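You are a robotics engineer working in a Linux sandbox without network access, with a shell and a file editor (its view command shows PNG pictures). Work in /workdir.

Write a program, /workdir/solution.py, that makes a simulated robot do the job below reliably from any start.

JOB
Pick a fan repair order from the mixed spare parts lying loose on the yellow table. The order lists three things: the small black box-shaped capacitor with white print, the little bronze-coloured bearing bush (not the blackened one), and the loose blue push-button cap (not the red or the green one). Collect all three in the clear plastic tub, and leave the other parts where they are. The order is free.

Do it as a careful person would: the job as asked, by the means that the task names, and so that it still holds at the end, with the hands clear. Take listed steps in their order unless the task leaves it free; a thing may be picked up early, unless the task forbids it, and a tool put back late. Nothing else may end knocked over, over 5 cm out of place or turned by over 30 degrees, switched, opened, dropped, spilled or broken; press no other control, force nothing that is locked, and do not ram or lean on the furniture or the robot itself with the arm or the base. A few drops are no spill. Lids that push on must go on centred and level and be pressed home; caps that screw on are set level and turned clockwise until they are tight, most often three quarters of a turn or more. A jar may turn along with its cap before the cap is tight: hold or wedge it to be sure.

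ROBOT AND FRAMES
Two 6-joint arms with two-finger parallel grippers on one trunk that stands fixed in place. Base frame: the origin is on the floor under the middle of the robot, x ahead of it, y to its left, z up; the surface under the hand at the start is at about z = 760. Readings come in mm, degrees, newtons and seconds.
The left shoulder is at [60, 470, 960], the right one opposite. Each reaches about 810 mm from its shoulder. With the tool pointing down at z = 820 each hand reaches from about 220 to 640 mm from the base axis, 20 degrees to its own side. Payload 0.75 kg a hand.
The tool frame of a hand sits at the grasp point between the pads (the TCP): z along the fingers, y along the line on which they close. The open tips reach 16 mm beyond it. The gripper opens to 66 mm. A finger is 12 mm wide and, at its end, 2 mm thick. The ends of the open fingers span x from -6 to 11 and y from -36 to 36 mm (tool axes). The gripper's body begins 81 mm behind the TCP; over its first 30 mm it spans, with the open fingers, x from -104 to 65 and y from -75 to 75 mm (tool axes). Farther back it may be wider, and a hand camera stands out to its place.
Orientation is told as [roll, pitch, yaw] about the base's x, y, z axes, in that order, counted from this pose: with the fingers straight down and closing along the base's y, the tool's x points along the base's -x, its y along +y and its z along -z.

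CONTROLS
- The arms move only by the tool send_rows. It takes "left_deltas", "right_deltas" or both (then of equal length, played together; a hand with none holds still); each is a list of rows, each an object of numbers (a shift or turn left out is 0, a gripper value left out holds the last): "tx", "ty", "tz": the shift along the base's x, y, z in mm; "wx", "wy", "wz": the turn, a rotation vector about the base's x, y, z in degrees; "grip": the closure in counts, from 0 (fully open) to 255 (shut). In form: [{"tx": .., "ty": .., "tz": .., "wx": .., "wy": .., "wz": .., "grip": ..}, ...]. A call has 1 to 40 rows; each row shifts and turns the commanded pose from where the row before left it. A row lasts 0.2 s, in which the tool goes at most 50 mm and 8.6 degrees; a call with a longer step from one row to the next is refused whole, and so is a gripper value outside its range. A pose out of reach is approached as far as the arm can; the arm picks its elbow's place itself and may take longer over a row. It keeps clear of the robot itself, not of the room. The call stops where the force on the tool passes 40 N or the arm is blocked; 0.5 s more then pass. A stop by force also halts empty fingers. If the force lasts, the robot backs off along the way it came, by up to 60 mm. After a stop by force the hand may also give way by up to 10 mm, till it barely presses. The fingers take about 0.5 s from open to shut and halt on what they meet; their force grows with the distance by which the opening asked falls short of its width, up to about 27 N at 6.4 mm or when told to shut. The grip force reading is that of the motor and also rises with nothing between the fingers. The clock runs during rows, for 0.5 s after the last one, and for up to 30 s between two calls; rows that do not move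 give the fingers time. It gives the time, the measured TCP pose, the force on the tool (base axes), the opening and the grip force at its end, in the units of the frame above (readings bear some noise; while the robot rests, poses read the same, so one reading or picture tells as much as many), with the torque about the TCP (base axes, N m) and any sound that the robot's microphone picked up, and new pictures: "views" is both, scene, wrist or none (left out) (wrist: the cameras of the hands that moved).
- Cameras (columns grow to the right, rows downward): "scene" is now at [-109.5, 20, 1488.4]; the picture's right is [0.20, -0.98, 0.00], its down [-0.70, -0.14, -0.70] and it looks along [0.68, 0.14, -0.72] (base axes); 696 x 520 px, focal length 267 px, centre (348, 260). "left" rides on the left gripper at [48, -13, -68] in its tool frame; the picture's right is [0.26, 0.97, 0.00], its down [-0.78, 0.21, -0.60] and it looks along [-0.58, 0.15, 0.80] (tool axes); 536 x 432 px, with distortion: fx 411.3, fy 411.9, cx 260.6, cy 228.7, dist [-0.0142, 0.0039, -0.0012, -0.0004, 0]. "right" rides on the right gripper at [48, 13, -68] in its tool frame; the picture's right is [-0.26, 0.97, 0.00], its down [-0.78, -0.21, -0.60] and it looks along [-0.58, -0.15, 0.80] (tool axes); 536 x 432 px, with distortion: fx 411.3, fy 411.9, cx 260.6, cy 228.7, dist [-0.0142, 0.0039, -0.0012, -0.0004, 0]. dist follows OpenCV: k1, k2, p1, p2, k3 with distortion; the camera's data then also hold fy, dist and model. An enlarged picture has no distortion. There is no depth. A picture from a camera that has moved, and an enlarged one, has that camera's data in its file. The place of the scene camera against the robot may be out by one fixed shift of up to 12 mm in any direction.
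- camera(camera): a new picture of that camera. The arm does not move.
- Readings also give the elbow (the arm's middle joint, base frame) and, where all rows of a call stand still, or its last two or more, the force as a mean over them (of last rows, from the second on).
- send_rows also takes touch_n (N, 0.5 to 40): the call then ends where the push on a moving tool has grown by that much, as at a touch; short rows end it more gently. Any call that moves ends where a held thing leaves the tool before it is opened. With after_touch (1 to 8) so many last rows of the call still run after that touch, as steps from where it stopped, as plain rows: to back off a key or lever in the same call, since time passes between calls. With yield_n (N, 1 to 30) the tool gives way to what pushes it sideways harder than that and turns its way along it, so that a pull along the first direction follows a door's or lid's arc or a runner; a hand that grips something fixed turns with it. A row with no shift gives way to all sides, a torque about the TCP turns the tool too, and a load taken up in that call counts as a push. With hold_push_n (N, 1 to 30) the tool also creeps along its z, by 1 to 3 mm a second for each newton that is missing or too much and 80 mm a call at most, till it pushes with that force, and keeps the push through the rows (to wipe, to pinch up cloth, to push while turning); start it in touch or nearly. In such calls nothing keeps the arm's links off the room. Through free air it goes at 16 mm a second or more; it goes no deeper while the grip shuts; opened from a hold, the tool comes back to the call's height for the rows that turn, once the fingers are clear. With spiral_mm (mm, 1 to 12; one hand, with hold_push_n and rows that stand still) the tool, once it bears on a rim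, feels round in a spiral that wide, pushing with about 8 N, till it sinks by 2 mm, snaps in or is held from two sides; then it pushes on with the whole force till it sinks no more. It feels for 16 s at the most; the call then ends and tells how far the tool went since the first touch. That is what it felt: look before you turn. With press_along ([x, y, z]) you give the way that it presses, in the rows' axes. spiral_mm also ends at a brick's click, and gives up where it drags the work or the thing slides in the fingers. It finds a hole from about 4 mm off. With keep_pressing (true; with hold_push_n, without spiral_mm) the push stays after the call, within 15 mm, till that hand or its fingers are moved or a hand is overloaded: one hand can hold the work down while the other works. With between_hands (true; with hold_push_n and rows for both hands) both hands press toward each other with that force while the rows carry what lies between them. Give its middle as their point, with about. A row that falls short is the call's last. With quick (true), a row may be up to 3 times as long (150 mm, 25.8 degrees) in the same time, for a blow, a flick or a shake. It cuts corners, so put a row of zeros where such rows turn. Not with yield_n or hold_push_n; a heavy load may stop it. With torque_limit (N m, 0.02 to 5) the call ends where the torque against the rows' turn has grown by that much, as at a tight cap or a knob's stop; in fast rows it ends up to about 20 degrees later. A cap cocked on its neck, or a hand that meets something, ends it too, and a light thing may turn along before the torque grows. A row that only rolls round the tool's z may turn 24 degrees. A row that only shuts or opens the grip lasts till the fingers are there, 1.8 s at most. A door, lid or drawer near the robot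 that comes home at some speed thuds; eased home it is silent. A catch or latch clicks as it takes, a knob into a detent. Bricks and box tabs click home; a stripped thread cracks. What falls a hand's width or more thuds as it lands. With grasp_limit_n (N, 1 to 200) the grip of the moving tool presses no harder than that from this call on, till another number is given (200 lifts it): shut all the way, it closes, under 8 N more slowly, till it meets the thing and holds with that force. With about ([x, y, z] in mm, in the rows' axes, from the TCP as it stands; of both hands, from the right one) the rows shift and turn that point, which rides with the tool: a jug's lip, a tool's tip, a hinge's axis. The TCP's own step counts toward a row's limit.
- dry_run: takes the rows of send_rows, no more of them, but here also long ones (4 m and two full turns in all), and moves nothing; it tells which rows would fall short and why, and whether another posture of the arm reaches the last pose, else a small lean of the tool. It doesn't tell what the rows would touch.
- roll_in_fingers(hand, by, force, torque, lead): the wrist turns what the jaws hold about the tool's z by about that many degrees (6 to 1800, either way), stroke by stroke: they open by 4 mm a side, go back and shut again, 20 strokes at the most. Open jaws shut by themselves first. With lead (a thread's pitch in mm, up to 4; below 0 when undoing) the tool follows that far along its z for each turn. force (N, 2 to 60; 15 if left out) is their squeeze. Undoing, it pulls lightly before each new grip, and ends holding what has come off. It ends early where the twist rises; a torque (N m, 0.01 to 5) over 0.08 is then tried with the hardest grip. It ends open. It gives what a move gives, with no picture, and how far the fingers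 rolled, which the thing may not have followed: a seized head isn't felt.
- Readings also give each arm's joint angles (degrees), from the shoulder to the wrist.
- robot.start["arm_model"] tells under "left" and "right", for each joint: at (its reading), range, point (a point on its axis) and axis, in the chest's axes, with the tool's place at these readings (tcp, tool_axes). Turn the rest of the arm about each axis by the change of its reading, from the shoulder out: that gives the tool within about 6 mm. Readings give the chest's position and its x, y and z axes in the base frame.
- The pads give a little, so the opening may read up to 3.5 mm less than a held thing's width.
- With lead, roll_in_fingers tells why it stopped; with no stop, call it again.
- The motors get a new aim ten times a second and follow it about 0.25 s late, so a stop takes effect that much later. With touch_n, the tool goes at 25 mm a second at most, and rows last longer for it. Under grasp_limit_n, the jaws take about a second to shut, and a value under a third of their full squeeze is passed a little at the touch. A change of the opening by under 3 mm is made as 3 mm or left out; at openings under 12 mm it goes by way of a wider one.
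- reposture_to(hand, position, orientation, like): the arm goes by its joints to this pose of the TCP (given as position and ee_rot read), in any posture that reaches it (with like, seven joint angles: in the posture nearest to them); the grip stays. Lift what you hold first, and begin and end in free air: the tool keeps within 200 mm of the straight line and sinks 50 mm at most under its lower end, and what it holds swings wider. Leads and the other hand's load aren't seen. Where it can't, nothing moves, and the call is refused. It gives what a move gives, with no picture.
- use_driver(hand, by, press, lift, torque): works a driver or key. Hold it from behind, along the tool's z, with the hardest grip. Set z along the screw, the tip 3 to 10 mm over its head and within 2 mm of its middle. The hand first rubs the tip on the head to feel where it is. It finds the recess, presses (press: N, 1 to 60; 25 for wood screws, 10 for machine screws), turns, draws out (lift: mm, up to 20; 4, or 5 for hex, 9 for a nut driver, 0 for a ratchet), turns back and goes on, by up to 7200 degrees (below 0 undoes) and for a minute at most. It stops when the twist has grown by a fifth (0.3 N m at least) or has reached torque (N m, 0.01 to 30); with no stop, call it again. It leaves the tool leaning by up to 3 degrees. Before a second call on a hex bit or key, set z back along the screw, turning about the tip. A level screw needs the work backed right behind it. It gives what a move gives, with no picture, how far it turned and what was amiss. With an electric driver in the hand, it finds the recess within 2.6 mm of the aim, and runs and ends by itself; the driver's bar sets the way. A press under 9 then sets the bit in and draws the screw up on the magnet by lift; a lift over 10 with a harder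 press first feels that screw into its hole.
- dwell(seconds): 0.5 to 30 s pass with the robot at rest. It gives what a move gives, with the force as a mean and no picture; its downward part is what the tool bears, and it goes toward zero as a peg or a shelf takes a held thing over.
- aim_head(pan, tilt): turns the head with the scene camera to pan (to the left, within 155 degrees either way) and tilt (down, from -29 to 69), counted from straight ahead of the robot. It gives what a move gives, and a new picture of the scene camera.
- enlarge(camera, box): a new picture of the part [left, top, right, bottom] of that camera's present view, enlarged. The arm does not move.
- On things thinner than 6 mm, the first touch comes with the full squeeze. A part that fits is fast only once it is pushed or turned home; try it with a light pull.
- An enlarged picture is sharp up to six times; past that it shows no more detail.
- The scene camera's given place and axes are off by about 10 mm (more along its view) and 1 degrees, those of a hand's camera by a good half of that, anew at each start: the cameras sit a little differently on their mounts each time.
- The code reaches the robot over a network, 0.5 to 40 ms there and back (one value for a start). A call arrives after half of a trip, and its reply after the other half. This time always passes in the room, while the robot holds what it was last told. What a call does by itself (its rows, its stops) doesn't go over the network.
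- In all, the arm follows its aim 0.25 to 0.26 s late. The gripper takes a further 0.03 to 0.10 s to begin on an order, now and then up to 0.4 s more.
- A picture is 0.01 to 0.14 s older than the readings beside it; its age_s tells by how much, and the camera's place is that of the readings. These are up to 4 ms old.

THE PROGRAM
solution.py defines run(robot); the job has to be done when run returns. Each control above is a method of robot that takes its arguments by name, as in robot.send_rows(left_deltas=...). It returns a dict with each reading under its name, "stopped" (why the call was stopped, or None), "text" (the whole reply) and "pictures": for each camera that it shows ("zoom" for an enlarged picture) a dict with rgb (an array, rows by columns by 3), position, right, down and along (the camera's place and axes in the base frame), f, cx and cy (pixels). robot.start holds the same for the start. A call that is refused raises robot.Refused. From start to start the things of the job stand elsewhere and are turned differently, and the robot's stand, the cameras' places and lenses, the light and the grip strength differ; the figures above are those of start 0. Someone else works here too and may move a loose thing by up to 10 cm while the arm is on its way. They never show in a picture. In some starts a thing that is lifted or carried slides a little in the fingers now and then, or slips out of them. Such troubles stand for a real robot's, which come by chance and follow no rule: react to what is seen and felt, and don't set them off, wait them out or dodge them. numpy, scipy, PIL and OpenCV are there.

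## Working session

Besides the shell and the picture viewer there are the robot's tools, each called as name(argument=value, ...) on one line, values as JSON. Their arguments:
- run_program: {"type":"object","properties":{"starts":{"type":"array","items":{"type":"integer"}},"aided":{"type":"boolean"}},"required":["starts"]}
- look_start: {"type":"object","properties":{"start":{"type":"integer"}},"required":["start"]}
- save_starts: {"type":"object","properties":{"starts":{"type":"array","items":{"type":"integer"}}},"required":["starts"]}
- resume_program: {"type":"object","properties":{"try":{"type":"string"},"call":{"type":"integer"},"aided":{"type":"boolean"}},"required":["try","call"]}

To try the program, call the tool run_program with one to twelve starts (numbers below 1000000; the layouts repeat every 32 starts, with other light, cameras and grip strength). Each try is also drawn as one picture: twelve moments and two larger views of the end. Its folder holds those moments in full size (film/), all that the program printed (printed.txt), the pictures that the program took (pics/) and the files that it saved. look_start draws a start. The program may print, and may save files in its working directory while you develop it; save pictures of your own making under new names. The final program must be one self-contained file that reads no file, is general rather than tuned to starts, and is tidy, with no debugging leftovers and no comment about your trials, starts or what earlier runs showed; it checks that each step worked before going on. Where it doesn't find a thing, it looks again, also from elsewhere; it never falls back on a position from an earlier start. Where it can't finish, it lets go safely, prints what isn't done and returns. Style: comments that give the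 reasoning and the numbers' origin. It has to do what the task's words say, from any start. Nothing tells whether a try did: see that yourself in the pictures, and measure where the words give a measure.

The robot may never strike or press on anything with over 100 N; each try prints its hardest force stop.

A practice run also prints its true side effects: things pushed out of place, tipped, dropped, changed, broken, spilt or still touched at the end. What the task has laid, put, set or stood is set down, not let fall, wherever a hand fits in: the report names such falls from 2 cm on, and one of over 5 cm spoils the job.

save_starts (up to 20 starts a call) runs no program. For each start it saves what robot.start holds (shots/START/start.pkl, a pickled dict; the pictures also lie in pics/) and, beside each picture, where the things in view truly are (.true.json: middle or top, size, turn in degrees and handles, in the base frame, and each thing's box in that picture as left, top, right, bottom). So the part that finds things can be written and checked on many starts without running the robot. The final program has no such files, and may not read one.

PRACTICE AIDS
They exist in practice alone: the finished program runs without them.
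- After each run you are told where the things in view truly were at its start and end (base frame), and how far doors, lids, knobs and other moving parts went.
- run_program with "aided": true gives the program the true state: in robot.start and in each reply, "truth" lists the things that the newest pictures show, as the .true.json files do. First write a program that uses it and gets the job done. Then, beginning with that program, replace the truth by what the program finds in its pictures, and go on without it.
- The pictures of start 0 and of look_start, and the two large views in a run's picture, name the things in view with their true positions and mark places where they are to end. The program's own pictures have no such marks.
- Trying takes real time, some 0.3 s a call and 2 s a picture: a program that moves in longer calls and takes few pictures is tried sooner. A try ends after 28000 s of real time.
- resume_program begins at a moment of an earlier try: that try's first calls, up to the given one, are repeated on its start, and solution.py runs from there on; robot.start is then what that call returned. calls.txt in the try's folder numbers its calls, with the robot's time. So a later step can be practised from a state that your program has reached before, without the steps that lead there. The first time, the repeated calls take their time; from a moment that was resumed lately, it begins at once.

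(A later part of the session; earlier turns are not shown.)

View /workdir/tmp/m.png

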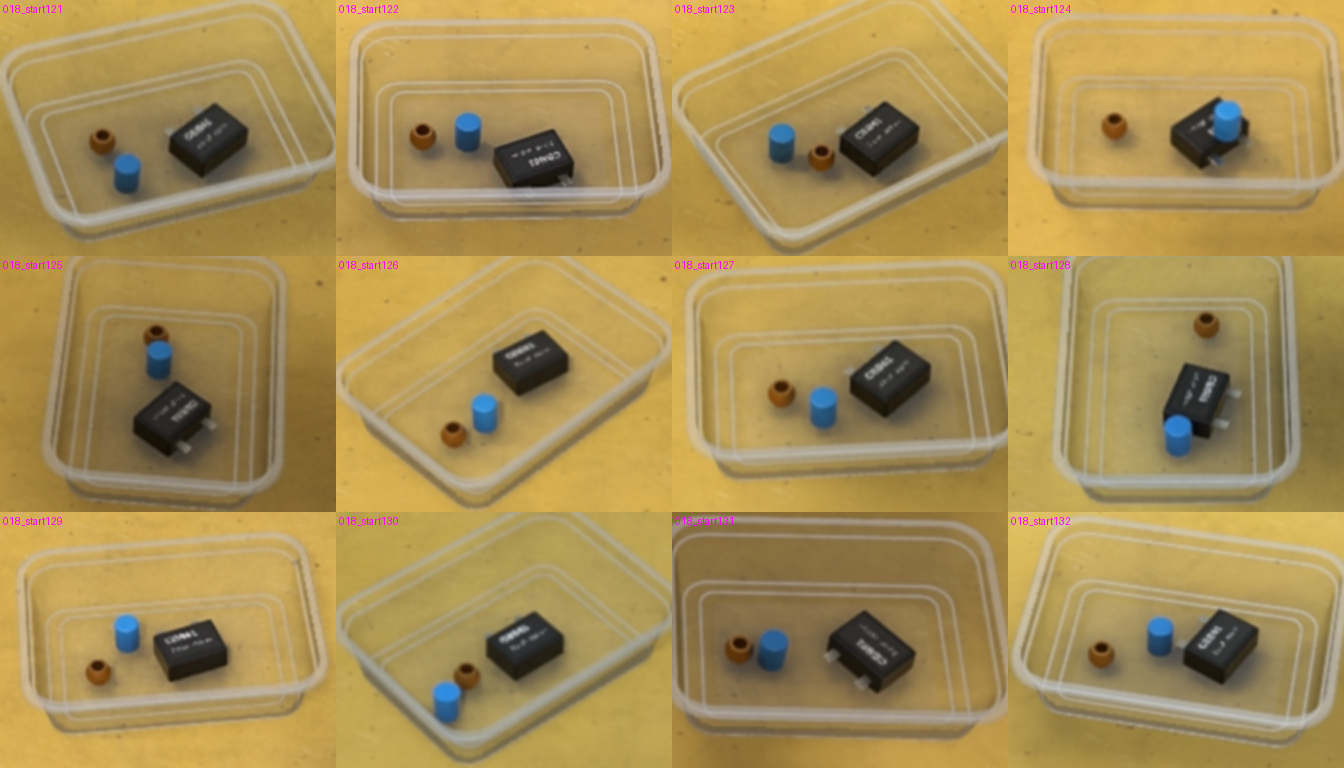

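```bash
cd /workdir && ls && wc -l src/*.py && cat src/a_base.py src/b_vision.py
```

```text
__pycache__
build.sh
col.py
ed.py
ends.py
err1.py
fault_slip.py
fault_tab.py
fing.py
fing2.py
fing3.py
fing4.py
kin.py
lag.py
lib.py
mont.py
old
ov.py
pics
rep.sh
runs
shots
show5.py
solution.py
src
src_v1
src_v2
src_v2b
src_v3a
src_v3b
start0
t1.py
t10.py
t11.py
t12.py
t13.py
t14.py
t15.py
t16.py
t17.py
t18.py
t19.py
t2.py
t20.py
t3.py
t4.py
t5.py
t6.py
t7.py
t8.py
t9.py
tmp
truth.py
tubm.py
  237 src/a_base.py
   89 src/b_vision.py
  245 src/c_things.py
   87 src/d_fingers.py
  149 src/e_plan.py
  341 src/f_job.py
   96 src/z_debug.py
 1244 total
"""Picks a fan repair order: the capacitor, the bronze bush and the blue cap go into the clear tub.

The job runs in rounds. Each round surveys the table with the head camera and moves one part; the job is done when
a survey shows all three in the tub. The head camera only tells roughly where things are, so the hand's own camera
guides the fingers and heights are found by touch. A step that fails ends its round, and the next survey shows what
there is to deal with: a moved part, a moved tub, a part that has slipped out.

Lengths are in mm, angles in degrees and forces in N. Places are in the robot's base frame.
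"""
import math
from collections import Counter
from dataclasses import dataclass, replace
from itertools import product

import cv2
import numpy as np
from scipy import ndimage, optimize
from scipy.spatial import distance
from scipy.spatial.transform import Rotation

TABLE_Z = 761.0  # the table top is at 760; fingertips that touch it read about 1 mm more
TIP = np.array([2.8, 0.0, 15.7])  # the middle of the fingers' ends, from the TCP in tool axes
WRIST = 216.0  # from the fingertips back to the wrist's pitch axis
PARK = np.array([330.0, 400.0, 990.0])  # here the left hand leaves the head camera a free view; the right mirrors it
UP = np.array([0.0, 0.0, 1.0])
TOOL_DOWN = np.diag([-1.0, 1.0, -1.0])  # the tool's axes with the fingers straight down


class Trouble(Exception):
    """A step did not work out; the robot backs off and looks again."""


def turn(axes, degrees):
    return Rotation.from_euler(axes, degrees, degrees=True).as_matrix()


def turn_vector(rot):
    return Rotation.from_matrix(rot).as_rotvec(degrees=True)


def apart(a, b):
    """The distance as seen from above."""
    return np.linalg.norm((a - b)[..., :2], axis=-1)


def wrapped(degrees):
    return (degrees + 180) % 360 - 180


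def heading(yaw):
    return np.array([np.cos(np.radians(yaw)), np.sin(np.radians(yaw)), 0.0])


def tool_axes(yaw, lean):
    """The hand faces along yaw and closes across it; lean swings the fingers forward from straight down."""
    return turn("yz", [-lean, yaw]) @ TOOL_DOWN


# ---------------------------------------------------------------------------------------------------------------
# Moving an arm
# ---------------------------------------------------------------------------------------------------------------

class Arm:
    """Places the fingertips of one arm to within a millimetre or two of a reading.

    The joints are soft and have friction: a joint only starts once its command leads it by a certain angle, so plain
    rows end up to a centimetre off and small corrections are swallowed. Every move is therefore worked out in joint
    angles, each joint's lead is added, and the result is turned back into rows. `q` holds the joint angles as read
    and `aim` the commanded ones, or None while these are unknown (at first, and after a stop).
    """

    JOINTS = [0, 1, 3, 4, 5, 6]  # the model's joint 2 is fixed
    WAIST, SHOULDER, PITCH = 0, 1, 4  # places in `q`

    def __init__(self, robot, side):
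        self.robot, self.side = robot, side
        self.model = {key: np.array(value, float) for key, value in robot.start["arm_model"][side].items()}
        self.chest = np.array(robot.start["chest position"])
        self.shoulder = self.chest + self.model["point"][1]
        self.outward = np.sign(self.shoulder[1])
        self.home = PARK * [1, self.outward, 1]
        self.yaw = 0.0
        self.read(robot.start)
        self.aim = None

    def forward(self, q):
        """The fingertips' place, the tool's axes and the Jacobian (per degree) at these joint angles."""
        rot, shift, axes, points = np.eye(3), self.chest, [], []
        for j, angle in zip(self.JOINTS, q):
            axis, point = self.model["axis"][j], self.model["point"][j]
            axes.append(rot @ axis)
            points.append(rot @ point + shift)
            step = Rotation.from_rotvec(axis * (angle - self.model["at"][j]), degrees=True).as_matrix()
            shift, rot = shift + rot @ (point - step @ point), rot @ step
        tool = rot @ self.model["tool_axes"].T
        tip = rot @ self.model["tcp"] + shift + tool @ TIP
        jacobian = np.vstack([np.radians(np.cross(axes, tip - points)).T, np.transpose(axes)])
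        return tip, tool, jacobian

    def inverse(self, tip, rot, q):
        """Joint angles near q for this pose. Newton steps of at most 15 degrees keep to the same posture."""
        for _ in range(30):
            at, tool, jacobian = self.forward(q)
            miss = np.r_[tip - at, turn_vector(rot @ tool.T)]
            if abs(miss).max() < 0.01:
                return q
            step = np.linalg.lstsq(jacobian, miss, rcond=None)[0]
            q = q + step * min(1.0, 15.0 / abs(step).max())
        raise Trouble(f"the {self.side} arm cannot reach {tip.round()}")

    def in_reach(self, tip, rot):
        """Draws a place in toward the shoulder until the wrist is at most 592 mm out; at 606 the arm is straight."""
        wrist = tip - WRIST * rot[:, 2] - self.shoulder
        return tip - wrist * max(0.0, 1 - 592 / np.linalg.norm(wrist))

    def read(self, reply):
        self.joints = reply[self.side + "_joint angles"]
        self.rot = turn("xyz", reply[self.side + "_ee_rot"]) @ TOOL_DOWN
        self.tip = reply[self.side + "_position"] + self.rot @ TIP
        # Yaw is counted on past 180 degrees, so that the wrist always turns back the way it came.
        self.yaw += wrapped(np.degrees(np.arctan2(-self.rot[0, 1], self.rot[1, 1])) - self.yaw)
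        self.lean = np.degrees(np.arcsin(self.rot[:, 2] @ heading(self.yaw)))
        # The model is only good to 6 mm, so it is given the angles at which it agrees with the pose as read.
        self.q = self.inverse(self.tip, self.rot, np.array(self.joints)[self.JOINTS])
        self.width = reply[self.side + "_width"]
        self.lift_force = reply[self.side + "_wrist_force"][2]

    def call(self, control, **arguments):
        """Runs a control. A refusal or a stop (force, blocked arm, lost part) is a Trouble and leaves `aim` unknown."""
        aim, self.aim = self.aim, None
        try:
            reply = control(**arguments)
        except self.robot.Refused as refusal:
            raise Trouble(str(refusal)) from None
        self.read(reply)
        if reply["stopped"]:
            raise Trouble(reply["stopped"])
        self.aim = aim

    def send(self, rows, **options):
        for first in range(0, len(rows), 40):  # a call takes 40 rows
            self.call(self.robot.send_rows, **{self.side + "_deltas": rows[first:first + 40]}, **options)

    def jump(self, tip, yaw=0.0, lean=0.0):
        """Goes to an absolute pose, which makes `aim` known. Only for free air: the tool may sink 50 mm on its way."""
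        rot = tool_axes(yaw, lean)
        tip = self.in_reach(tip, rot)
        angles = Rotation.from_matrix(rot @ TOOL_DOWN).as_euler("xyz", degrees=True)
        self.call(self.robot.reposture_to, hand=self.side, position=(tip - rot @ TIP).tolist(),
                  orientation=angles.tolist(), like=self.joints)
        self.aim = self.inverse(tip, rot, self.q)

    def lead_band(self, tip):
        """The leads (command less reading) at which each joint just moves backward and forward, as measured on the arm.

        Shoulder and elbow bear the arm's weight, so their bands lie off zero; the shoulder's grows with the reach.
        """
        return (np.array([-0.12, -0.5 - 0.004 * apart(tip, self.shoulder), -0.9, -0.1, -0.25, -0.15]),
                np.array([0.12, -0.1, 0.1, 0.1, 0.25, 0.15]))

    def steer(self, aims):
        """Takes the command through these joint angles, in rows within the limits of 50 mm and 8.6 degrees."""
        rows = []
        tip, rot, _ = self.forward(self.aim)
        for aim in aims:
            next_tip, next_rot, _ = self.forward(aim)
            shift = next_tip - tip - (next_rot - rot) @ TIP
            twist = turn_vector(next_rot @ rot.T)
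            count = int(max(np.linalg.norm(shift) / 49, np.linalg.norm(twist) / 8.5)) + 1
            rows += [dict(zip(("tx", "ty", "tz", "wx", "wy", "wz"), (np.r_[shift, twist] / count).tolist()))] * count
            tip, rot = next_tip, next_rot
        self.aim = aims[-1]
        self.send(rows)

    def go(self, goal, yaw, lean, step=30.0):
        """Moves the fingertips in a straight line, by at most `step` mm and 7 degrees a row."""
        start, end = np.r_[self.tip, self.yaw, self.lean], np.r_[goal, yaw, lean]
        way = end - start
        # The move eases in and out against overshoot: its middle is 30 % faster than its mean, its ends 30 % slower.
        count = int(1.3 * max(np.linalg.norm(way[:3]) / step, np.linalg.norm(way[3:]) / 7)) + 1
        q, lead, aims = self.q, self.aim - self.q, []
        for k in np.arange(1, count + 1) / count:
            pose = start + way * (k - 0.3 * np.sin(2 * np.pi * k) / (2 * np.pi))
            rot = tool_axes(*pose[3:])
            next_q = self.inverse(self.in_reach(pose[:3], rot), rot, q)
            low, high = self.lead_band(pose[:3])
            lead = np.where(next_q - q > 0.05, high, np.where(next_q - q < -0.05, low, np.clip(lead, low, high)))
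            q = next_q
            aims.append(q + lead)
        self.steer(aims)

    def rise(self, height):
        """Lifts the fingertips straight up to at least this height over the table."""
        if self.aim is None:
            # From 100 mm up, a jump that sinks by 50 mm still clears the tub's rim.
            self.send([{"tz": max(TABLE_Z + 100 - self.tip[2], 0.0) / 5}] * 5)
            self.jump(self.tip + 10 * UP, self.yaw, self.lean)
        elif self.tip[2] < TABLE_Z + height - 5:
            self.go(np.r_[self.tip[:2], TABLE_Z + height], self.yaw, self.lean, step=15)

    def creep(self, sideways, down=0.0):
        """A step of a few mm. Waist and wrist pitch stick least and make it; the shoulder only joins in to go down."""
        joints = [self.WAIST, self.PITCH] + [self.SHOULDER] * (down > 0)
        count, step = len(joints), np.zeros(6)
        step[joints] = np.linalg.solve(self.forward(self.q)[2][:count, joints], np.r_[sideways[:2], -down][:count])
        # A joint that did not follow the last step keeps the lead it has built up, so its push grows step by step.
        old, (low, high) = self.aim - self.q, self.lead_band(self.tip)
        lead = np.where(step > 0.1, np.maximum(old, high), np.where(step < -0.1, np.minimum(old, low), old))
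        # At -0.3 the shoulder is about to sink; at -0.8, well inside its band, it holds and presses on nothing.
        lead[self.SHOULDER] = max(old[self.SHOULDER], -0.3) if down else -0.8
        self.steer([self.q + step + lead])

    def align(self, goal):
        """Brings the fingertips over the goal."""
        for _ in range(4):
            if apart(goal, self.tip) > 1.0:
                self.creep(goal - self.tip)

    def lower(self, goal):
        """Feels down toward the goal in steps of 2.5 mm, and tells whether the hand came to rest on something.

        Friction alone reads about 5 N, varies by 3 N and can hold the hand for a step or two. So a touch takes 12 N
        more while the hand still sinks, and the less the more steps it has stood still; four always count.
        """
        forces, stalls = [5.0], 0
        while self.tip[2] > goal[2] + 1.5:
            height = self.tip[2]
            self.creep(0.3 * (goal - self.tip), 2.5)
            stalls = stalls + 1 if height - self.tip[2] < 0.7 else 0
            if self.lift_force - np.median(forces) > (12, 4.5, 3, 2, -np.inf)[stalls]:
                self.creep(np.zeros(2))  # takes the push off again
                return True
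            forces.append(self.lift_force)
        return False

    def open_to(self, width):
        self.send([{"grip": float(np.clip(255 * (1 - width / 66), 0, 255))}])  # 0 counts are 66 mm, 255 are shut


# ---------------------------------------------------------------------------------------------------------------
# Pictures
# ---------------------------------------------------------------------------------------------------------------

class View:
    """A picture without distortion, with its camera's geometry and its pixels sorted by colour."""

    def __init__(self, picture):
        self.focal = np.array([picture["f"], picture.get("fy", picture["f"])])
        self.middle = np.array([picture["cx"], picture["cy"]])
        self.position = np.array(picture["position"])
        self.axes = np.array([picture["right"], picture["down"], picture["along"]])
        rgb = np.ascontiguousarray(picture["rgb"], np.float32)
        if "dist" in picture:
            lens = np.diag([*self.focal, 1.0])
            lens[:2, 2] = self.middle
            size = rgb.shape[1::-1]
            maps = cv2.initUndistortRectifyMap(lens, np.array(picture["dist"]), None, lens, size, cv2.CV_32FC1)
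            rgb = cv2.remap(rgb, *maps, cv2.INTER_LINEAR, borderMode=cv2.BORDER_REPLICATE)
        self.rgb = cv2.GaussianBlur(rgb, (0, 0), 0.8)  # evens out the grain
        self.hidden = np.zeros(rgb.shape[:2], bool)  # where the robot's own fingers are in the way
        self.sort_colours()

    def sort_colours(self):
        """Colours are taken relative to the yellow table in the same picture, which cancels light and colour cast."""
        r, g, b = self.rgb.transpose(2, 0, 1)
        yellow = (g > 0.7 * r) & (g < 1.08 * r) & (b < 0.65 * g) & (r > 70)
        tr, tg, tb = np.median(self.rgb[yellow], axis=0) if yellow.any() else (200.0, 168.0, 84.0)
        hue = g / (r + 1) * tr / tg  # 1 on the table, lit or shaded; about 0.7 on bronze and 0.3 on red
        chroma = (r + g - 2 * b) / (tr + tg - 2 * tb)  # 1 on the lit table, 0 on black, grey and white
        self.brightness = r / tr
        self.pale = np.float32((b - (r + g) * tb / (tr + tg)) / tr)  # the blue that yellow lacks: print, tub, glare
        red = (hue < 0.55) & (b > 0.6 * g) & (r > 0.3 * tr)
        blue = (b > 1.3 * r + 0.04 * tr) & (b > g)
        green = (g > 1.2 * r + 0.05 * tr) & (g > 1.3 * b)
        # The blurred edge of a red thing on yellow looks bronze. A shadow is dim, but unlike black it stays yellow.
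        bronze = (hue < 0.89) & (b < 0.62 * g) & (r > 0.25 * tr) & ~grown(red, 3)
        dark = (self.brightness + np.maximum(chroma, 0) < 0.47) & ~grown(red | blue | green, 2)
        # The strict tests lose about a pixel of blurred edge, which is given back.
        self.masks = {"red": grown(red, 1), "blue": grown(blue, 1), "dark": grown(dark, 1),
                      "green": green, "bronze": bronze}
        self.table = (abs(hue - 1) < 0.11) & (chroma > 0.3 * self.brightness) & ~dark

    def strokes(self, widest):
        """How far pale lines of up to so many pixels' width stand out from their surroundings."""
        return cv2.morphologyEx(self.pale, cv2.MORPH_TOPHAT, np.ones((int(widest) | 1,) * 2, np.uint8))

    def project(self, points):
        local = (points - self.position) @ self.axes.T
        return self.middle + self.focal * local[..., :2] / np.maximum(local[..., 2:], 1.0)

    def on_plane(self, pixel, z):
        ray = np.r_[(pixel - self.middle) / self.focal, 1.0] @ self.axes
        return self.position + ray * (z - self.position[2]) / min(ray[2], -0.01)

    def scale(self, point):
        """Pixels per mm at this point."""
        return self.focal[0] / np.maximum((point - self.position) @ self.axes[2], 1.0)


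def sample(image, pixels, beyond=0.0):
    rows_columns = [pixels[..., 1], pixels[..., 0]]
    return ndimage.map_coordinates(np.asarray(image, np.float32), rows_columns, order=1, cval=beyond)


def grown(mask, pixels):
    disc = cv2.getStructuringElement(cv2.MORPH_ELLIPSE, (2 * pixels + 1,) * 2)
    return cv2.dilate(mask.astype(np.uint8), disc) > 0


def contours(mask):
    return cv2.findContours(np.uint8(mask), cv2.RETR_EXTERNAL, cv2.CHAIN_APPROX_NONE)[0]


def area(polygon):
    return cv2.contourArea(polygon.astype(np.float32))


def filled(polygon, size):
    return cv2.fillPoly(np.zeros(size, np.uint8), [np.round(polygon * 16).astype(np.int32)], 1, shift=4) > 0


def outside(polygon, pixels):
    """How far each pixel lies outside a convex polygon; negative inside it."""
    sides = np.roll(polygon, -1, axis=0) - polygon
    normals = sides[:, ::-1] * [1, -1] / (np.linalg.norm(sides, axis=1, keepdims=True) + 1e-9)
    return (pixels @ normals.T - (polygon * normals).sum(axis=1)).max(axis=1)
```

```bash
cd /workdir && cat src/c_things.py src/d_fingers.py
```

```text
# ---------------------------------------------------------------------------------------------------------------
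# Finding the parts and the tub
# ---------------------------------------------------------------------------------------------------------------

class Shape:
    """A convex body as it rests on the table: points on its skin, about the middle of its foot.

    `turns` tells whether its yaw matters, and `tabs` how far thin tabs may stand out along its x and y.
    """

    def __init__(self, points, turns=True, tabs=(0, 0)):
        self.points = np.array(points, float)
        self.size = np.ptp(self.points, axis=0)
        self.turns, self.tabs = turns, np.array(tabs)


def lathe(*profile):
    """Points on a round body, from (radius, height) pairs."""
    angles = np.radians(np.arange(0, 360, 15))
    return np.array([(r * np.cos(a), r * np.sin(a), z) for r, z in profile for a in angles])


def capacitor(length, width, height):
    """The capacitor on one of its faces. Its 8 mm solder tabs point along its 27 mm edge."""
    corners = [(x * length / 2, y * width / 2, z) for x in (-1, 1) for y in (-1, 1) for z in (0, height)]
    return Shape(corners, tabs=(8 * (length == 27), 8 * (width == 27)))


# The parts' own sizes. Each kind has its colour and its ways of resting: the usual one, then those after a fall. The
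# parts that stay are listed too, to be told from the wanted ones and kept clear of.
CAP_SKIN = lathe((7.2, 0), (7.2, 16.5), (6, 18))
CAP = [Shape(CAP_SKIN, turns=False), Shape(CAP_SKIN[:, ::-1] + [-9, 0, 7.2])]
BUSH = [Shape(lathe((5.1, 0), (6.9, 2.5), (7.5, 5.5), (6.9, 8.5), (5.1, 11)), turns=False)]  # nearly a ball
KINDS = {
    "capacitor": ("dark", [capacitor(37, 27, 15), capacitor(37, 15, 27), capacitor(27, 15, 37)]),
    "bronze bush": ("bronze", BUSH),
    "blue cap": ("blue", CAP),
    "red cap": ("red", CAP),
    "green cap": ("green", CAP),
    "blackened bush": ("dark", BUSH),
    "knob": ("dark", [Shape(lathe((20.5, 0), (20.5, 4), (14.5, 27)), turns=False)]),
    "guard nut": ("dark", [Shape(lathe((33, 0), (33, 13)), turns=False)]),
}


@dataclass
class Thing:
    name: str
    at: np.ndarray  # the middle of its foot
    yaw: float
    shape: Shape
    match: float  # how well its model explains the picture


def placed(points, at, yaw):
    cos, sin = np.cos(np.radians(yaw)), np.sin(np.radians(yaw))
    return points @ np.array([[cos, sin, 0], [-sin, cos, 0], [0, 0, 1]]) + at


def silhouette(view, points, at, yaw):
    pixels = view.project(placed(points, at, yaw))
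    return pixels[cv2.convexHull(pixels.astype(np.float32), returnPoints=False)[:, 0]]


def glossy_top(name, shape):
    """The corners of the capacitor's top. Its glossy sides may mirror the table, so that only the top looks black."""
    return shape.points[shape.points[:, 2] == shape.size[2]] if name == "capacitor" else None


def fit_pose(view, shape, top, start, outline):
    """Slides and turns a shape on the table until its silhouette, or else its top, has this outline."""
    soft = 1.0 + view.scale(start)  # misses of over a pixel and a millimetre count as outliers

    def misses(pose):
        at, yaw = start + np.r_[pose[:2], 0], pose[2] * shape.turns
        miss = outside(silhouette(view, shape.points, at, yaw), outline) + 0.5  # outline pixels lie half a pixel in
        if top is not None:
            top_miss = outside(silhouette(view, top, at, yaw), outline) + 0.5
            miss = np.minimum(abs(miss), np.hypot(top_miss, 0.3 * soft))
        return np.arctan(miss / soft)

    poses = [np.array([0, 0, yaw], float) for yaw in (range(0, 180, 10) if shape.turns else [0])]
    poses.sort(key=lambda pose: np.sum(misses(pose) ** 2))
    fits = [optimize.least_squares(misses, pose, max_nfev=25, x_scale=[1, 1, 3]) for pose in poses[:4]]
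    pose = min(fits, key=lambda fit: fit.cost).x
    return start + np.r_[pose[:2], 0], pose[2] * shape.turns


def judged(view, name, shape, at, yaw, blob, unseen):
    """The thing at this pose. Its match is the overlap of model and blob, about 0.9 for the right shape.

    Close calls go to the usual way of resting and to a shape in full view.
    """
    hull, top = silhouette(view, shape.points, at, yaw), glossy_top(name, shape)
    model = filled(hull, blob.shape) & ~unseen
    lacking = np.float32(model & ~blob)
    usual = shape is KINDS[name][1][0]
    hint = -0.05 * (not usual) - 0.4 * max(0.0, 1 - model.sum() / area(hull))
    if top is not None:
        # A side that is not black counts half against it, and not at all if it is still darker than a shadow.
        lacking *= np.where(filled(silhouette(view, top, at, yaw), blob.shape), 1, 0.5 * (view.brightness > 0.45))
        # White print covers 15 % of its largest face, and tells it from the knob.
        label = view.strokes(7 * view.scale(at))[filled(silhouette(view, top * [0.8, 0.8, 1], at, yaw), blob.shape)]
        hint += np.clip((label > 0.07).sum() / max(label.size, 1) - 0.08, -0.05, 0.1) if usual else -0.03
    return Thing(name, at, yaw, shape, (model & blob).sum() / (blob.sum() + lacking.sum()) + hint)


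def readings(view, name, shape, blob, unseen, outline):
    """What a blob of about the right size is as this shape: taken as the whole of it, or as only its top."""
    top, middle = glossy_top(name, shape), np.argwhere(blob).mean(axis=0)[::-1]
    for share in (0.5,) if top is None else (0.5, 1.0):
        start = np.r_[view.on_plane(middle, TABLE_Z + share * shape.size[2])[:2], TABLE_Z]
        if 0.28 < blob.sum() / area(silhouette(view, shape.points, start, 45)) < (1.7 if share < 1 else 0.9):
            yield judged(view, name, shape, *fit_pose(view, shape, top, start, outline), blob, unseen)


def blobs(view, colour, hidden):
    """Convex patches of a colour that have a part's size (50 to 6000 square mm) and the table around them."""
    size = hidden.shape
    for contour in contours(cv2.morphologyEx(np.uint8(view.masks[colour] & ~hidden), cv2.MORPH_CLOSE, np.ones((3, 3)))):
        scale = view.scale(view.on_plane(contour[:, 0].mean(axis=0), TABLE_Z))
        if not max(30, 50 * scale ** 2) < area(contour) < 6000 * scale ** 2:
            continue
        blob = filled(contour, size)
        if colour == "dark":
            # Glare is filled in. Then what is under 6.6 mm wide is cut off, such as solder tabs in the shade.
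            blob |= filled(cv2.convexHull(contour), size) & ~view.table
            blob &= grown(~grown(~blob & ~hidden, int(3.3 * scale)), int(4.3 * scale))
        around = grown(blob, 6) & ~grown(blob, 3) & ~hidden
        if view.table[around].sum() > 0.3 * around.sum():
            yield filled(cv2.convexHull(cv2.findNonZero(np.uint8(blob))), size) & ~hidden


def find_things(view, names=KINDS):
    """All that the blobs on the table could be, among these kinds. One blob may have several readings."""
    patches = [contour for contour in contours(view.table) if area(contour) > 0.02 * view.table.size]
    if not patches:
        return []
    hidden = view.hidden | grown(~filled(cv2.convexHull(np.vstack(patches)), view.hidden.shape), 2)
    hidden[[0, -1]] = hidden[:, [0, -1]] = True
    white = (view.pale > 0.18) & (view.brightness > 0.45) & ~grown(view.masks["blue"], 2)
    found = []
    for colour in sorted({KINDS[name][0] for name in names}):
        others = np.any([white] + [mask for other, mask in view.masks.items() if other != colour], axis=0)
        for blob in blobs(view, colour, hidden):
            # A finger, the tub's rim or another part may cover this one, so an edge beside them tells nothing.
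            unseen = hidden | others & ~blob
            outline = np.argwhere(blob & grown(~blob, 1) & ~grown(unseen, 2))[:, ::-1]
            for name in names:
                for shape in KINDS[name][1] if KINDS[name][0] == colour and len(outline) >= 12 else []:
                    found += readings(view, name, shape, blob, unseen, outline[::1 + len(outline) // 100])
    return [thing for thing in found if thing.match > 0.55]


def told_apart(found):
    """There is one part of each kind, and a blob is only one part: names are given out, best match first."""
    things = {}
    for thing in sorted(found, key=lambda thing: -thing.match):
        rivals = [other for other in things.values() if KINDS[other.name][0] == KINDS[thing.name][0]]
        if thing.match > 0.7 and thing.name not in things and all(
                apart(thing.at, other.at) > 0.4 * (thing.shape.size[1] + other.shape.size[1]) for other in rivals):
            things[thing.name] = thing
    return things


def rounded_box(half_x, half_y, corner, height, spacing):
    """Evenly spaced points round a level rectangle with rounded corners."""
    angles = np.radians(np.arange(0.5, 361))
    normals = np.c_[np.cos(angles), np.sin(angles)]
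    points = np.sign(normals) * [half_x - corner, half_y - corner] + corner * normals
    length = np.r_[0, np.cumsum(np.linalg.norm(np.diff(points, axis=0), axis=1))]
    steps = np.arange(0, length[-1], spacing)
    x, y = (np.interp(steps, length, column) for column in points.T)
    return np.c_[x, y, np.full(len(steps), height)]


# The clear tub (120 x 164 x 40) only shows as pale lines: its rim, which is the plainest and gets twice the points,
# the step under the rim, its foot and a ring in its floor.
TUB_RIM = rounded_box(58, 79, 17, 40, 1.5)
TUB_FOOT = rounded_box(47.5, 69, 13, 3, 3)
TUB_LINES = [TUB_RIM, rounded_box(55.5, 76.5, 17, 32, 3), TUB_FOOT, rounded_box(39, 61, 9, 5, 3)]


def line_evidence(view, scale):
    """For each pixel: 0.7 on a pale line, -0.3 on bare table, 0 where no line could be seen; and where one could."""
    ridge = np.clip(view.strokes(16 * scale) / 0.07 - 0.3, 0, 1)
    # The lines are widened by about a millimetre, which is as exact as the model is.
    ridge = cv2.dilate(ridge, np.ones((int(0.5 * scale + 0.6) * 2 + 1,) * 2, np.uint8))
    ridge = cv2.GaussianBlur(ridge, (0, 0), 0.7 * scale)
    seen = cv2.blur(np.float32(view.table), (int(24 * scale),) * 2) > 0.3
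    seen &= ~view.hidden & ~grown(view.masks["dark"], 3)
    return (ridge - 0.3) * seen, seen


def find_tub(views, middle, reach, yaws, rises=(0,), cell=1.5, least=0.5):
    """The pose within `reach` of `middle` at which the tub's lines lie best on the pale lines in the views.

    Each line is correlated with the evidence as projected onto the plane at its own height. `rises` allows for an
    error in the camera's height. The match is the mean evidence: about 0.45 to 0.7 for the tub and up to 0.3 for
    stray lines. It is scaled down where under the share `least` of the lines is in view.
    """
    scales = [view.focal[0] / np.linalg.norm(middle - view.position) for view in views]
    evidence, seen = zip(*map(line_evidence, views, scales))

    def gather(images, points):
        # Far points crowd into few pixels, and count the less for it.
        return sum(sample(image, view.project(points)) * np.minimum(view.scale(points) / scale, 1) ** 2
                   for view, image, scale in zip(views, images, scales)).astype(np.float32)

    side = int(102 / cell)  # half the tub's diagonal
    half = side + int(reach / cell)
    grid = np.mgrid[-half:half + 1, -half:half + 1, :1][..., 0].transpose(1, 2, 0) * cell + middle
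    poses = []
    for rise in rises:
        planes = [gather(evidence, grid + (rise + line[0, 2]) * UP) for line in TUB_LINES]
        for yaw in yaws:
            score = 0
            for line, plane in zip(TUB_LINES, planes):
                stencil = np.zeros((2 * side + 1,) * 2, np.float32)
                np.add.at(stencil, tuple(np.round(placed(line, 0, yaw)[:, :2] / cell + side).astype(int).T), 1)
                score = score + cv2.matchTemplate(plane, stencil, cv2.TM_CCORR)
            row, column = np.unravel_index(score.argmax(), score.shape)
            poses.append((score.max(), grid[row + side, column + side] + rise * UP, yaw))
    score, at, yaw = max(poses, key=lambda pose: pose[0])
    points = placed(np.vstack(TUB_LINES), at, yaw)
    return Thing("tub", at, yaw, None, score / max(gather(seen, points).sum(), least * len(points)))


def inside(tub, at, margin=0.0):
    """Whether a place is in the tub. The bound is its wall, 5 mm beyond its foot: no part outside comes that near."""
    return bool(np.all(abs(placed(at - tub.at, 0, -tub.yaw)[:2]) < TUB_FOOT.max(axis=0)[:2] + 5 + margin))


def table_grid(xs, ys):
    return np.mgrid[xs, ys, TABLE_Z:TABLE_Z + 1][..., 0].transpose(1, 2, 0)


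def front_edge(view):
    """The x of the table's front edge: the farthest line across the picture with a step of 10 % down in brightness."""
    grid = table_grid(np.s_[190:460:2], np.s_[-500:300:5])
    shade = sample(view.brightness, view.project(grid)) + 0.01
    dimmer = np.median(shade[:-4] / shade[4:], axis=1) < 0.9
    return grid[:-4, 0, 0][dimmer].max(initial=190)


# ---------------------------------------------------------------------------------------------------------------
# The hand cameras
# ---------------------------------------------------------------------------------------------------------------

# The last 25 mm of a finger as its camera sees it: the corners of its outline in tool axes, with the jaws shut.
FINGER_EDGE = np.array([[12.9, 12.35, -9.3], [7.87, 1.5, 15.7], [7.87, -0.1, 15.7],
                        [-2.15, -0.1, 15.7], [-10.8, 2.2, -9.3]])


class HandCamera:
    """A hand's camera, calibrated on the two fingers in its own picture.

    Its given place is some mm off, and the whole hand is some mm from where it is read. Once the camera's place
    against the fingers is known, a part is measured against the very fingers that grip it, and both errors drop out.
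    """

    def __init__(self, robot, arm):
        self.robot, self.arm = robot, arm
        view = View(robot.start["pictures"][arm.side])
        self.place = (view.position - arm.tip) @ arm.rot + TIP  # place and axes are kept in tool axes
        self.axes = view.axes @ arm.rot
        self.trust = 0.0  # the share of the fingers' outline that the best calibration so far explains
        self.calibrate(view)

    def finger(self, sign):
        return (FINGER_EDGE + [0, self.arm.width / 2, 0]) * [1, sign, 1]

    def edges(self, view):
        """Pixels along both fingers' outlines, and their outward normals."""
        pixels, normals = [], []
        for sign in (-1, 1):
            corners = view.project(self.finger(sign))
            for a, b, count in zip(corners, corners[1:], (16, 2, 10, 16)):
                pixels += list(np.linspace(a, b, count + 2)[1:-1])
                normals += [(b - a)[::-1] * [-sign, sign] / np.linalg.norm(b - a)] * count
        return np.array(pixels), np.array(normals)

    def calibrate(self, view):
        """Fits the outlines to the edges of the black fingers, and keeps the result if it is the best so far."""
        light = np.minimum(view.brightness, 0.9)  # glints are to be no stronger edges than the table
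        smooth = cv2.GaussianBlur(light, (0, 0), 1.5)
        # First a search over the camera's place, to about 20 mm each way.
        shifts = np.mgrid[-80:81:3, -80:81:3].reshape(2, -1, 1).transpose(1, 2, 0)
        view.axes, places = self.axes, []
        for depth in np.arange(-20, 21, 2.0):
            view.position = self.place + depth * self.axes[2]
            pixels, normals = self.edges(view)
            outer, inner = (sample(smooth, pixels + side * normals + shifts, np.nan) for side in (4, -4))
            contrast = np.nan_to_num(outer - inner).mean(axis=1)
            sideways = shifts[contrast.argmax(), 0] @ self.axes[:2] / view.scale(TIP)
            places.append((contrast.max(), view.position - sideways))
        view.position = max(places, key=lambda place: place[0])[1]
        # Then a fit to the steepest edge near each outline pixel. The given axes are good to about a degree, so a
        # degree of change counts like a pixel of miss.
        for reach in (8, 4):
            pixels, normals = self.edges(view)
            steps = np.arange(-reach, reach, 0.25)
            profiles = sample(light, pixels[:, None] + steps[:, None] * normals[:, None], np.nan)
            slopes = np.nan_to_num(np.gradient(profiles, 0.25, axis=1))
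            seen = pixels + steps[slopes.argmax(axis=1), None] * normals
            sharp = slopes.max(axis=1) > 0.04

            def misses(pose):
                view.position, view.axes = pose[:3], self.axes @ turn("xyz", pose[3:])
                return np.r_[((self.edges(view)[0] - seen) * normals).sum(axis=1) * sharp, pose[3:]]

            pose = optimize.least_squares(misses, np.r_[view.position, 0, 0, 0], loss="soft_l1", f_scale=0.7).x
            share = (sharp & (abs(misses(pose)[:-3]) < 1.0)).reshape(2, -1).mean(axis=1).min()
        if share > max(self.trust, 0.5):
            self.place, self.axes, self.trust = view.position, view.axes, share

    def look(self):
        """A new picture with the fingers masked out, placed by the arm's readings."""
        view = View(self.robot.camera(camera=self.arm.side)["pictures"][self.arm.side])
        if self.trust < 0.9:
            self.calibrate(view)
        view.position, view.axes = self.place, self.axes
        for sign in (-1, 1):
            corners = view.project(self.finger(sign))
            # The finger's two long edges are drawn on to beyond the picture's border.
            near, far = (end + 20 * (end - tip) for tip, end in (corners[[1, 0]], corners[[3, 4]]))
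            view.hidden |= grown(filled(np.vstack([near, corners, far]), view.hidden.shape), 4)
        view.position = self.arm.tip + self.arm.rot @ (self.place - TIP)
        view.axes = self.axes @ self.arm.rot.T
        return view
```

```bash
cd /workdir && cat src/e_plan.py
```

```text
# ---------------------------------------------------------------------------------------------------------------
# Choosing the hand's pose
# ---------------------------------------------------------------------------------------------------------------

RELEASE = 9.0  # the fingers open by this much to let go: clear of the part, yet slim enough for the tub


@dataclass
class Plan:
    """A pose of one hand's fingertips, for gripping or for letting go. An easy one costs about 0, a tight one 50."""

    cost: float
    arm: Arm
    at: np.ndarray
    yaw: float
    lean: float
    opening: float
    load: float = 0.0  # how far a held part reaches ahead of the fingers' middle and behind it

    def hand_points(self):
        """Points on the tapering fingers, the camera, the gripper's body and the held part.

        The line between the fingertips counts too: what crosses it, such as the tub's wall, would be gripped as well.
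        """
        fingers = [(x, sign * (self.opening / 2 + y), -h) for h in (0, 9, 18, 27, 36, 45, 56) for sign in (-1, 1)
                   for x in (-5.5 - 0.35 * h, 0, 5.5 + 0.21 * h) for y in (0, 2 + 0.45 * h)]
        between = [(0, y * self.opening, 0) for y in np.linspace(-0.5, 0.5, 21)]
        camera = [(x, y, z) for x, z in ((35, -76), (48, -70), (60, -78)) for y in (-24, -8, 8, 24)]
        body = [(x, y, -97) for x in (-107, 62) for y in range(-75, 76, 15)]
        held = [(x * self.load, y * (self.opening - RELEASE) / 2, 0)
                for x, y in product(np.linspace(-1, 1, 5), repeat=2) if self.load]
        return np.array(fingers + between + camera + body + held) @ tool_axes(self.yaw, self.lean).T + self.at

    def like(self, other):
        return (self.arm is other.arm and apart(self.at, other.at) < 20
                and abs(self.yaw - other.yaw) < 20 and abs(self.lean - other.lean) < 10)


def bearing(arm, at):
    return np.degrees(np.arctan2(*(at - arm.shoulder)[1::-1]))


def posts_of(thing):
    """A thing as upright posts: rows of x, y, radius and height. The tub's wall flares, so its foot stands 12 high."""
    if thing.name == "tub":
        groups = [(TUB_RIM[::3], 3, 40), (TUB_FOOT[::2], 0, 12)]
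    elif thing.shape.turns:
        half = thing.shape.size[:2] / 2 + thing.shape.tabs - 4
        grid = [(x * half[0], y * half[1], 0) for x, y in product(np.linspace(-1, 1, 5), repeat=2)]
        groups = [(np.array(grid), 4.5, thing.shape.size[2])]
    else:
        groups = [(np.zeros((1, 3)), thing.shape.size[0] / 2, thing.shape.size[2])]
    return np.vstack([np.c_[placed(points, thing.at, thing.yaw)[:, :2], np.tile([radius, top], (len(points), 1))]
                      for points, radius, top in groups])


def room(points, posts):
    """The least gap, up to 50 mm, that these points leave to the posts as they come straight down to their places."""
    posts = posts[apart(posts[:, :2], points[0, :2]) < 200]
    beside = distance.cdist(points[:, :2], posts[:, :2]) - posts[:, 2]
    above = points[:, 2:] - TABLE_Z - posts[:, 3]
    return np.maximum(beside, above).min(initial=50.0)


def stance_cost(arm, at, yaw, lean):
    """The hand works best upright and facing away from its shoulder; a lean extends its reach.

    With the wrist over 580 mm out the arm is nearly straight and its force reading goes wild; under 170 it is folded.
    """
    x, y, _ = at - arm.shoulder
    swing = abs(wrapped(yaw - math.degrees(math.atan2(y, x))))
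    back = WRIST * math.sin(math.radians(lean))
    reach = math.hypot(x - back * math.cos(math.radians(yaw)), y - back * math.sin(math.radians(yaw)))
    if not 170 < reach < 580 or swing > 115:
        return np.inf
    return 0.03 * swing + 0.1 * lean + 0.006 * lean ** 2 + 0.02 * max(0.0, reach - 545, 220 - reach) ** 2


class Planner:
    """Finds hand poses that miss the `posts` and, as far as may be, the `loose` posts of the parts in the tub.

    Places are as the head camera sees them; for the arms they lie `offset` farther on.
    """

    def __init__(self, posts, loose, failed, offset):
        self.posts, self.loose, self.failed, self.offset = posts, loose, failed, offset

    def cheapest(self, plans, wanted):
        """The best plan or None. Less room than `wanted` costs extra, and so does repeating a plan that has failed."""
        best = None
        for plan in sorted(plans, key=lambda plan: plan.cost):
            if plan.cost >= (best.cost if best else np.inf):
                break
            points = plan.hand_points()
            free = room(points, self.posts)
            plan.cost += 60 * max(0.0, 1 - free / wanted) ** 2 + 12 * sum(map(plan.like, self.failed))
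            plan.cost += 16 * max(0.0, 1 - room(points, self.loose) / 16) ** 2
            if free > 0 and (not best or plan.cost < best.cost):
                best = plan
        return best

    def grasp(self, arm, thing):
        """A round part is gripped from any side; another one across two faces, at need 6 mm off its middle."""
        shape, radial = thing.shape, bearing(arm, thing.at)
        if shape.turns:
            # Which side has the tabs is not known, so the opening allows for them on both.
            grips = [(thing.yaw + 90 * (axis + 1) + half, shape.size[axis], 2 * shape.tabs[axis], shift)
                     for axis, half, shift in product((0, 1), (0, 180), (0, -6, 6))]
        else:
            grips = [(radial + swing, shape.size[0], 0, 0) for swing in range(-105, 106, 15)]
        plans = []
        # 9 mm to spare at each finger, or 5 in a tight spot, cover an aim that is good to about 3 mm.
        for (yaw, width, tabs, shift), lean, spare in product(grips, (0, 7, 14, 20, 25, 30, 35), (18, 10)):
            yaw = radial + wrapped(yaw - radial)
            # Leaning fingers reach past the part, so that they pass through its middle 5 mm above the table.
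            at = thing.at + (shift + 5 * np.tan(np.radians(lean))) * heading(yaw)
            cost = stance_cost(arm, at + self.offset, yaw, lean) + 0.15 * lean
            cost += tabs + 3 * abs(shift) + 0.5 * (18 - spare)
            # The camera should have a free line of sight to the part.
            sight = at + np.linspace([15, 0, -28], [45, 0, -84], 8) @ tool_axes(yaw, lean).T
            plans.append(Plan(cost + 6 * (room(sight, self.posts) < 8), arm, at, yaw, lean, width + tabs + spare))
        return self.cheapest(plans, 12)

    def set_down(self, arm, spots, width, wanted):
        load = 22 if width > 22 else 8  # half of the capacitor with its tabs, or half of a small part
        plans = []
        for at, cost in spots:
            for yaw, lean in product(bearing(arm, at) + np.array([-25, 0, 25]), range(0, 51, 5)):
                stance = stance_cost(arm, at + self.offset, yaw, lean)
                plans.append(Plan(cost + stance, arm, at, yaw, lean, width + RELEASE, load))
        return self.cheapest(plans, wanted)

    def into_tub(self, arm, tub, width):
        """A spot on the tub's floor, by choice near one of its ends, to leave room for the other parts.

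        Where a leaning hand does not fit in that far, it lets go 13 mm higher, which is a fall of under 2 cm. The last
        resort is 34 mm, about the rim's height.
        """
        spots = [(placed(np.array([x, y, drop]), tub.at, tub.yaw), 0.1 * (56 - abs(y)) + cost)
                 for x in range(-32, 33, 8) for y in range(-56, 57, 8) for drop, cost in ((0, 0), (13, 26), (34, 120))]
        return self.set_down(arm, spots, width, 12)

    def onto_table(self, arm, tub, width, edge, near, slack):
        """A spot within about `slack` of `near`. It is aimed at blind, so it wants 40 mm of room and 75 to the edge."""
        spots = [np.array([x, y, TABLE_Z]) for x in np.arange(edge + 75, 540, 15) for y in range(-510, 400, 15)]
        spots = [(at, 0.1 * max(0.0, apart(at, near) - slack)) for at in spots if not (tub and inside(tub, at, 25))]
        return self.set_down(arm, spots, width, 40)
```

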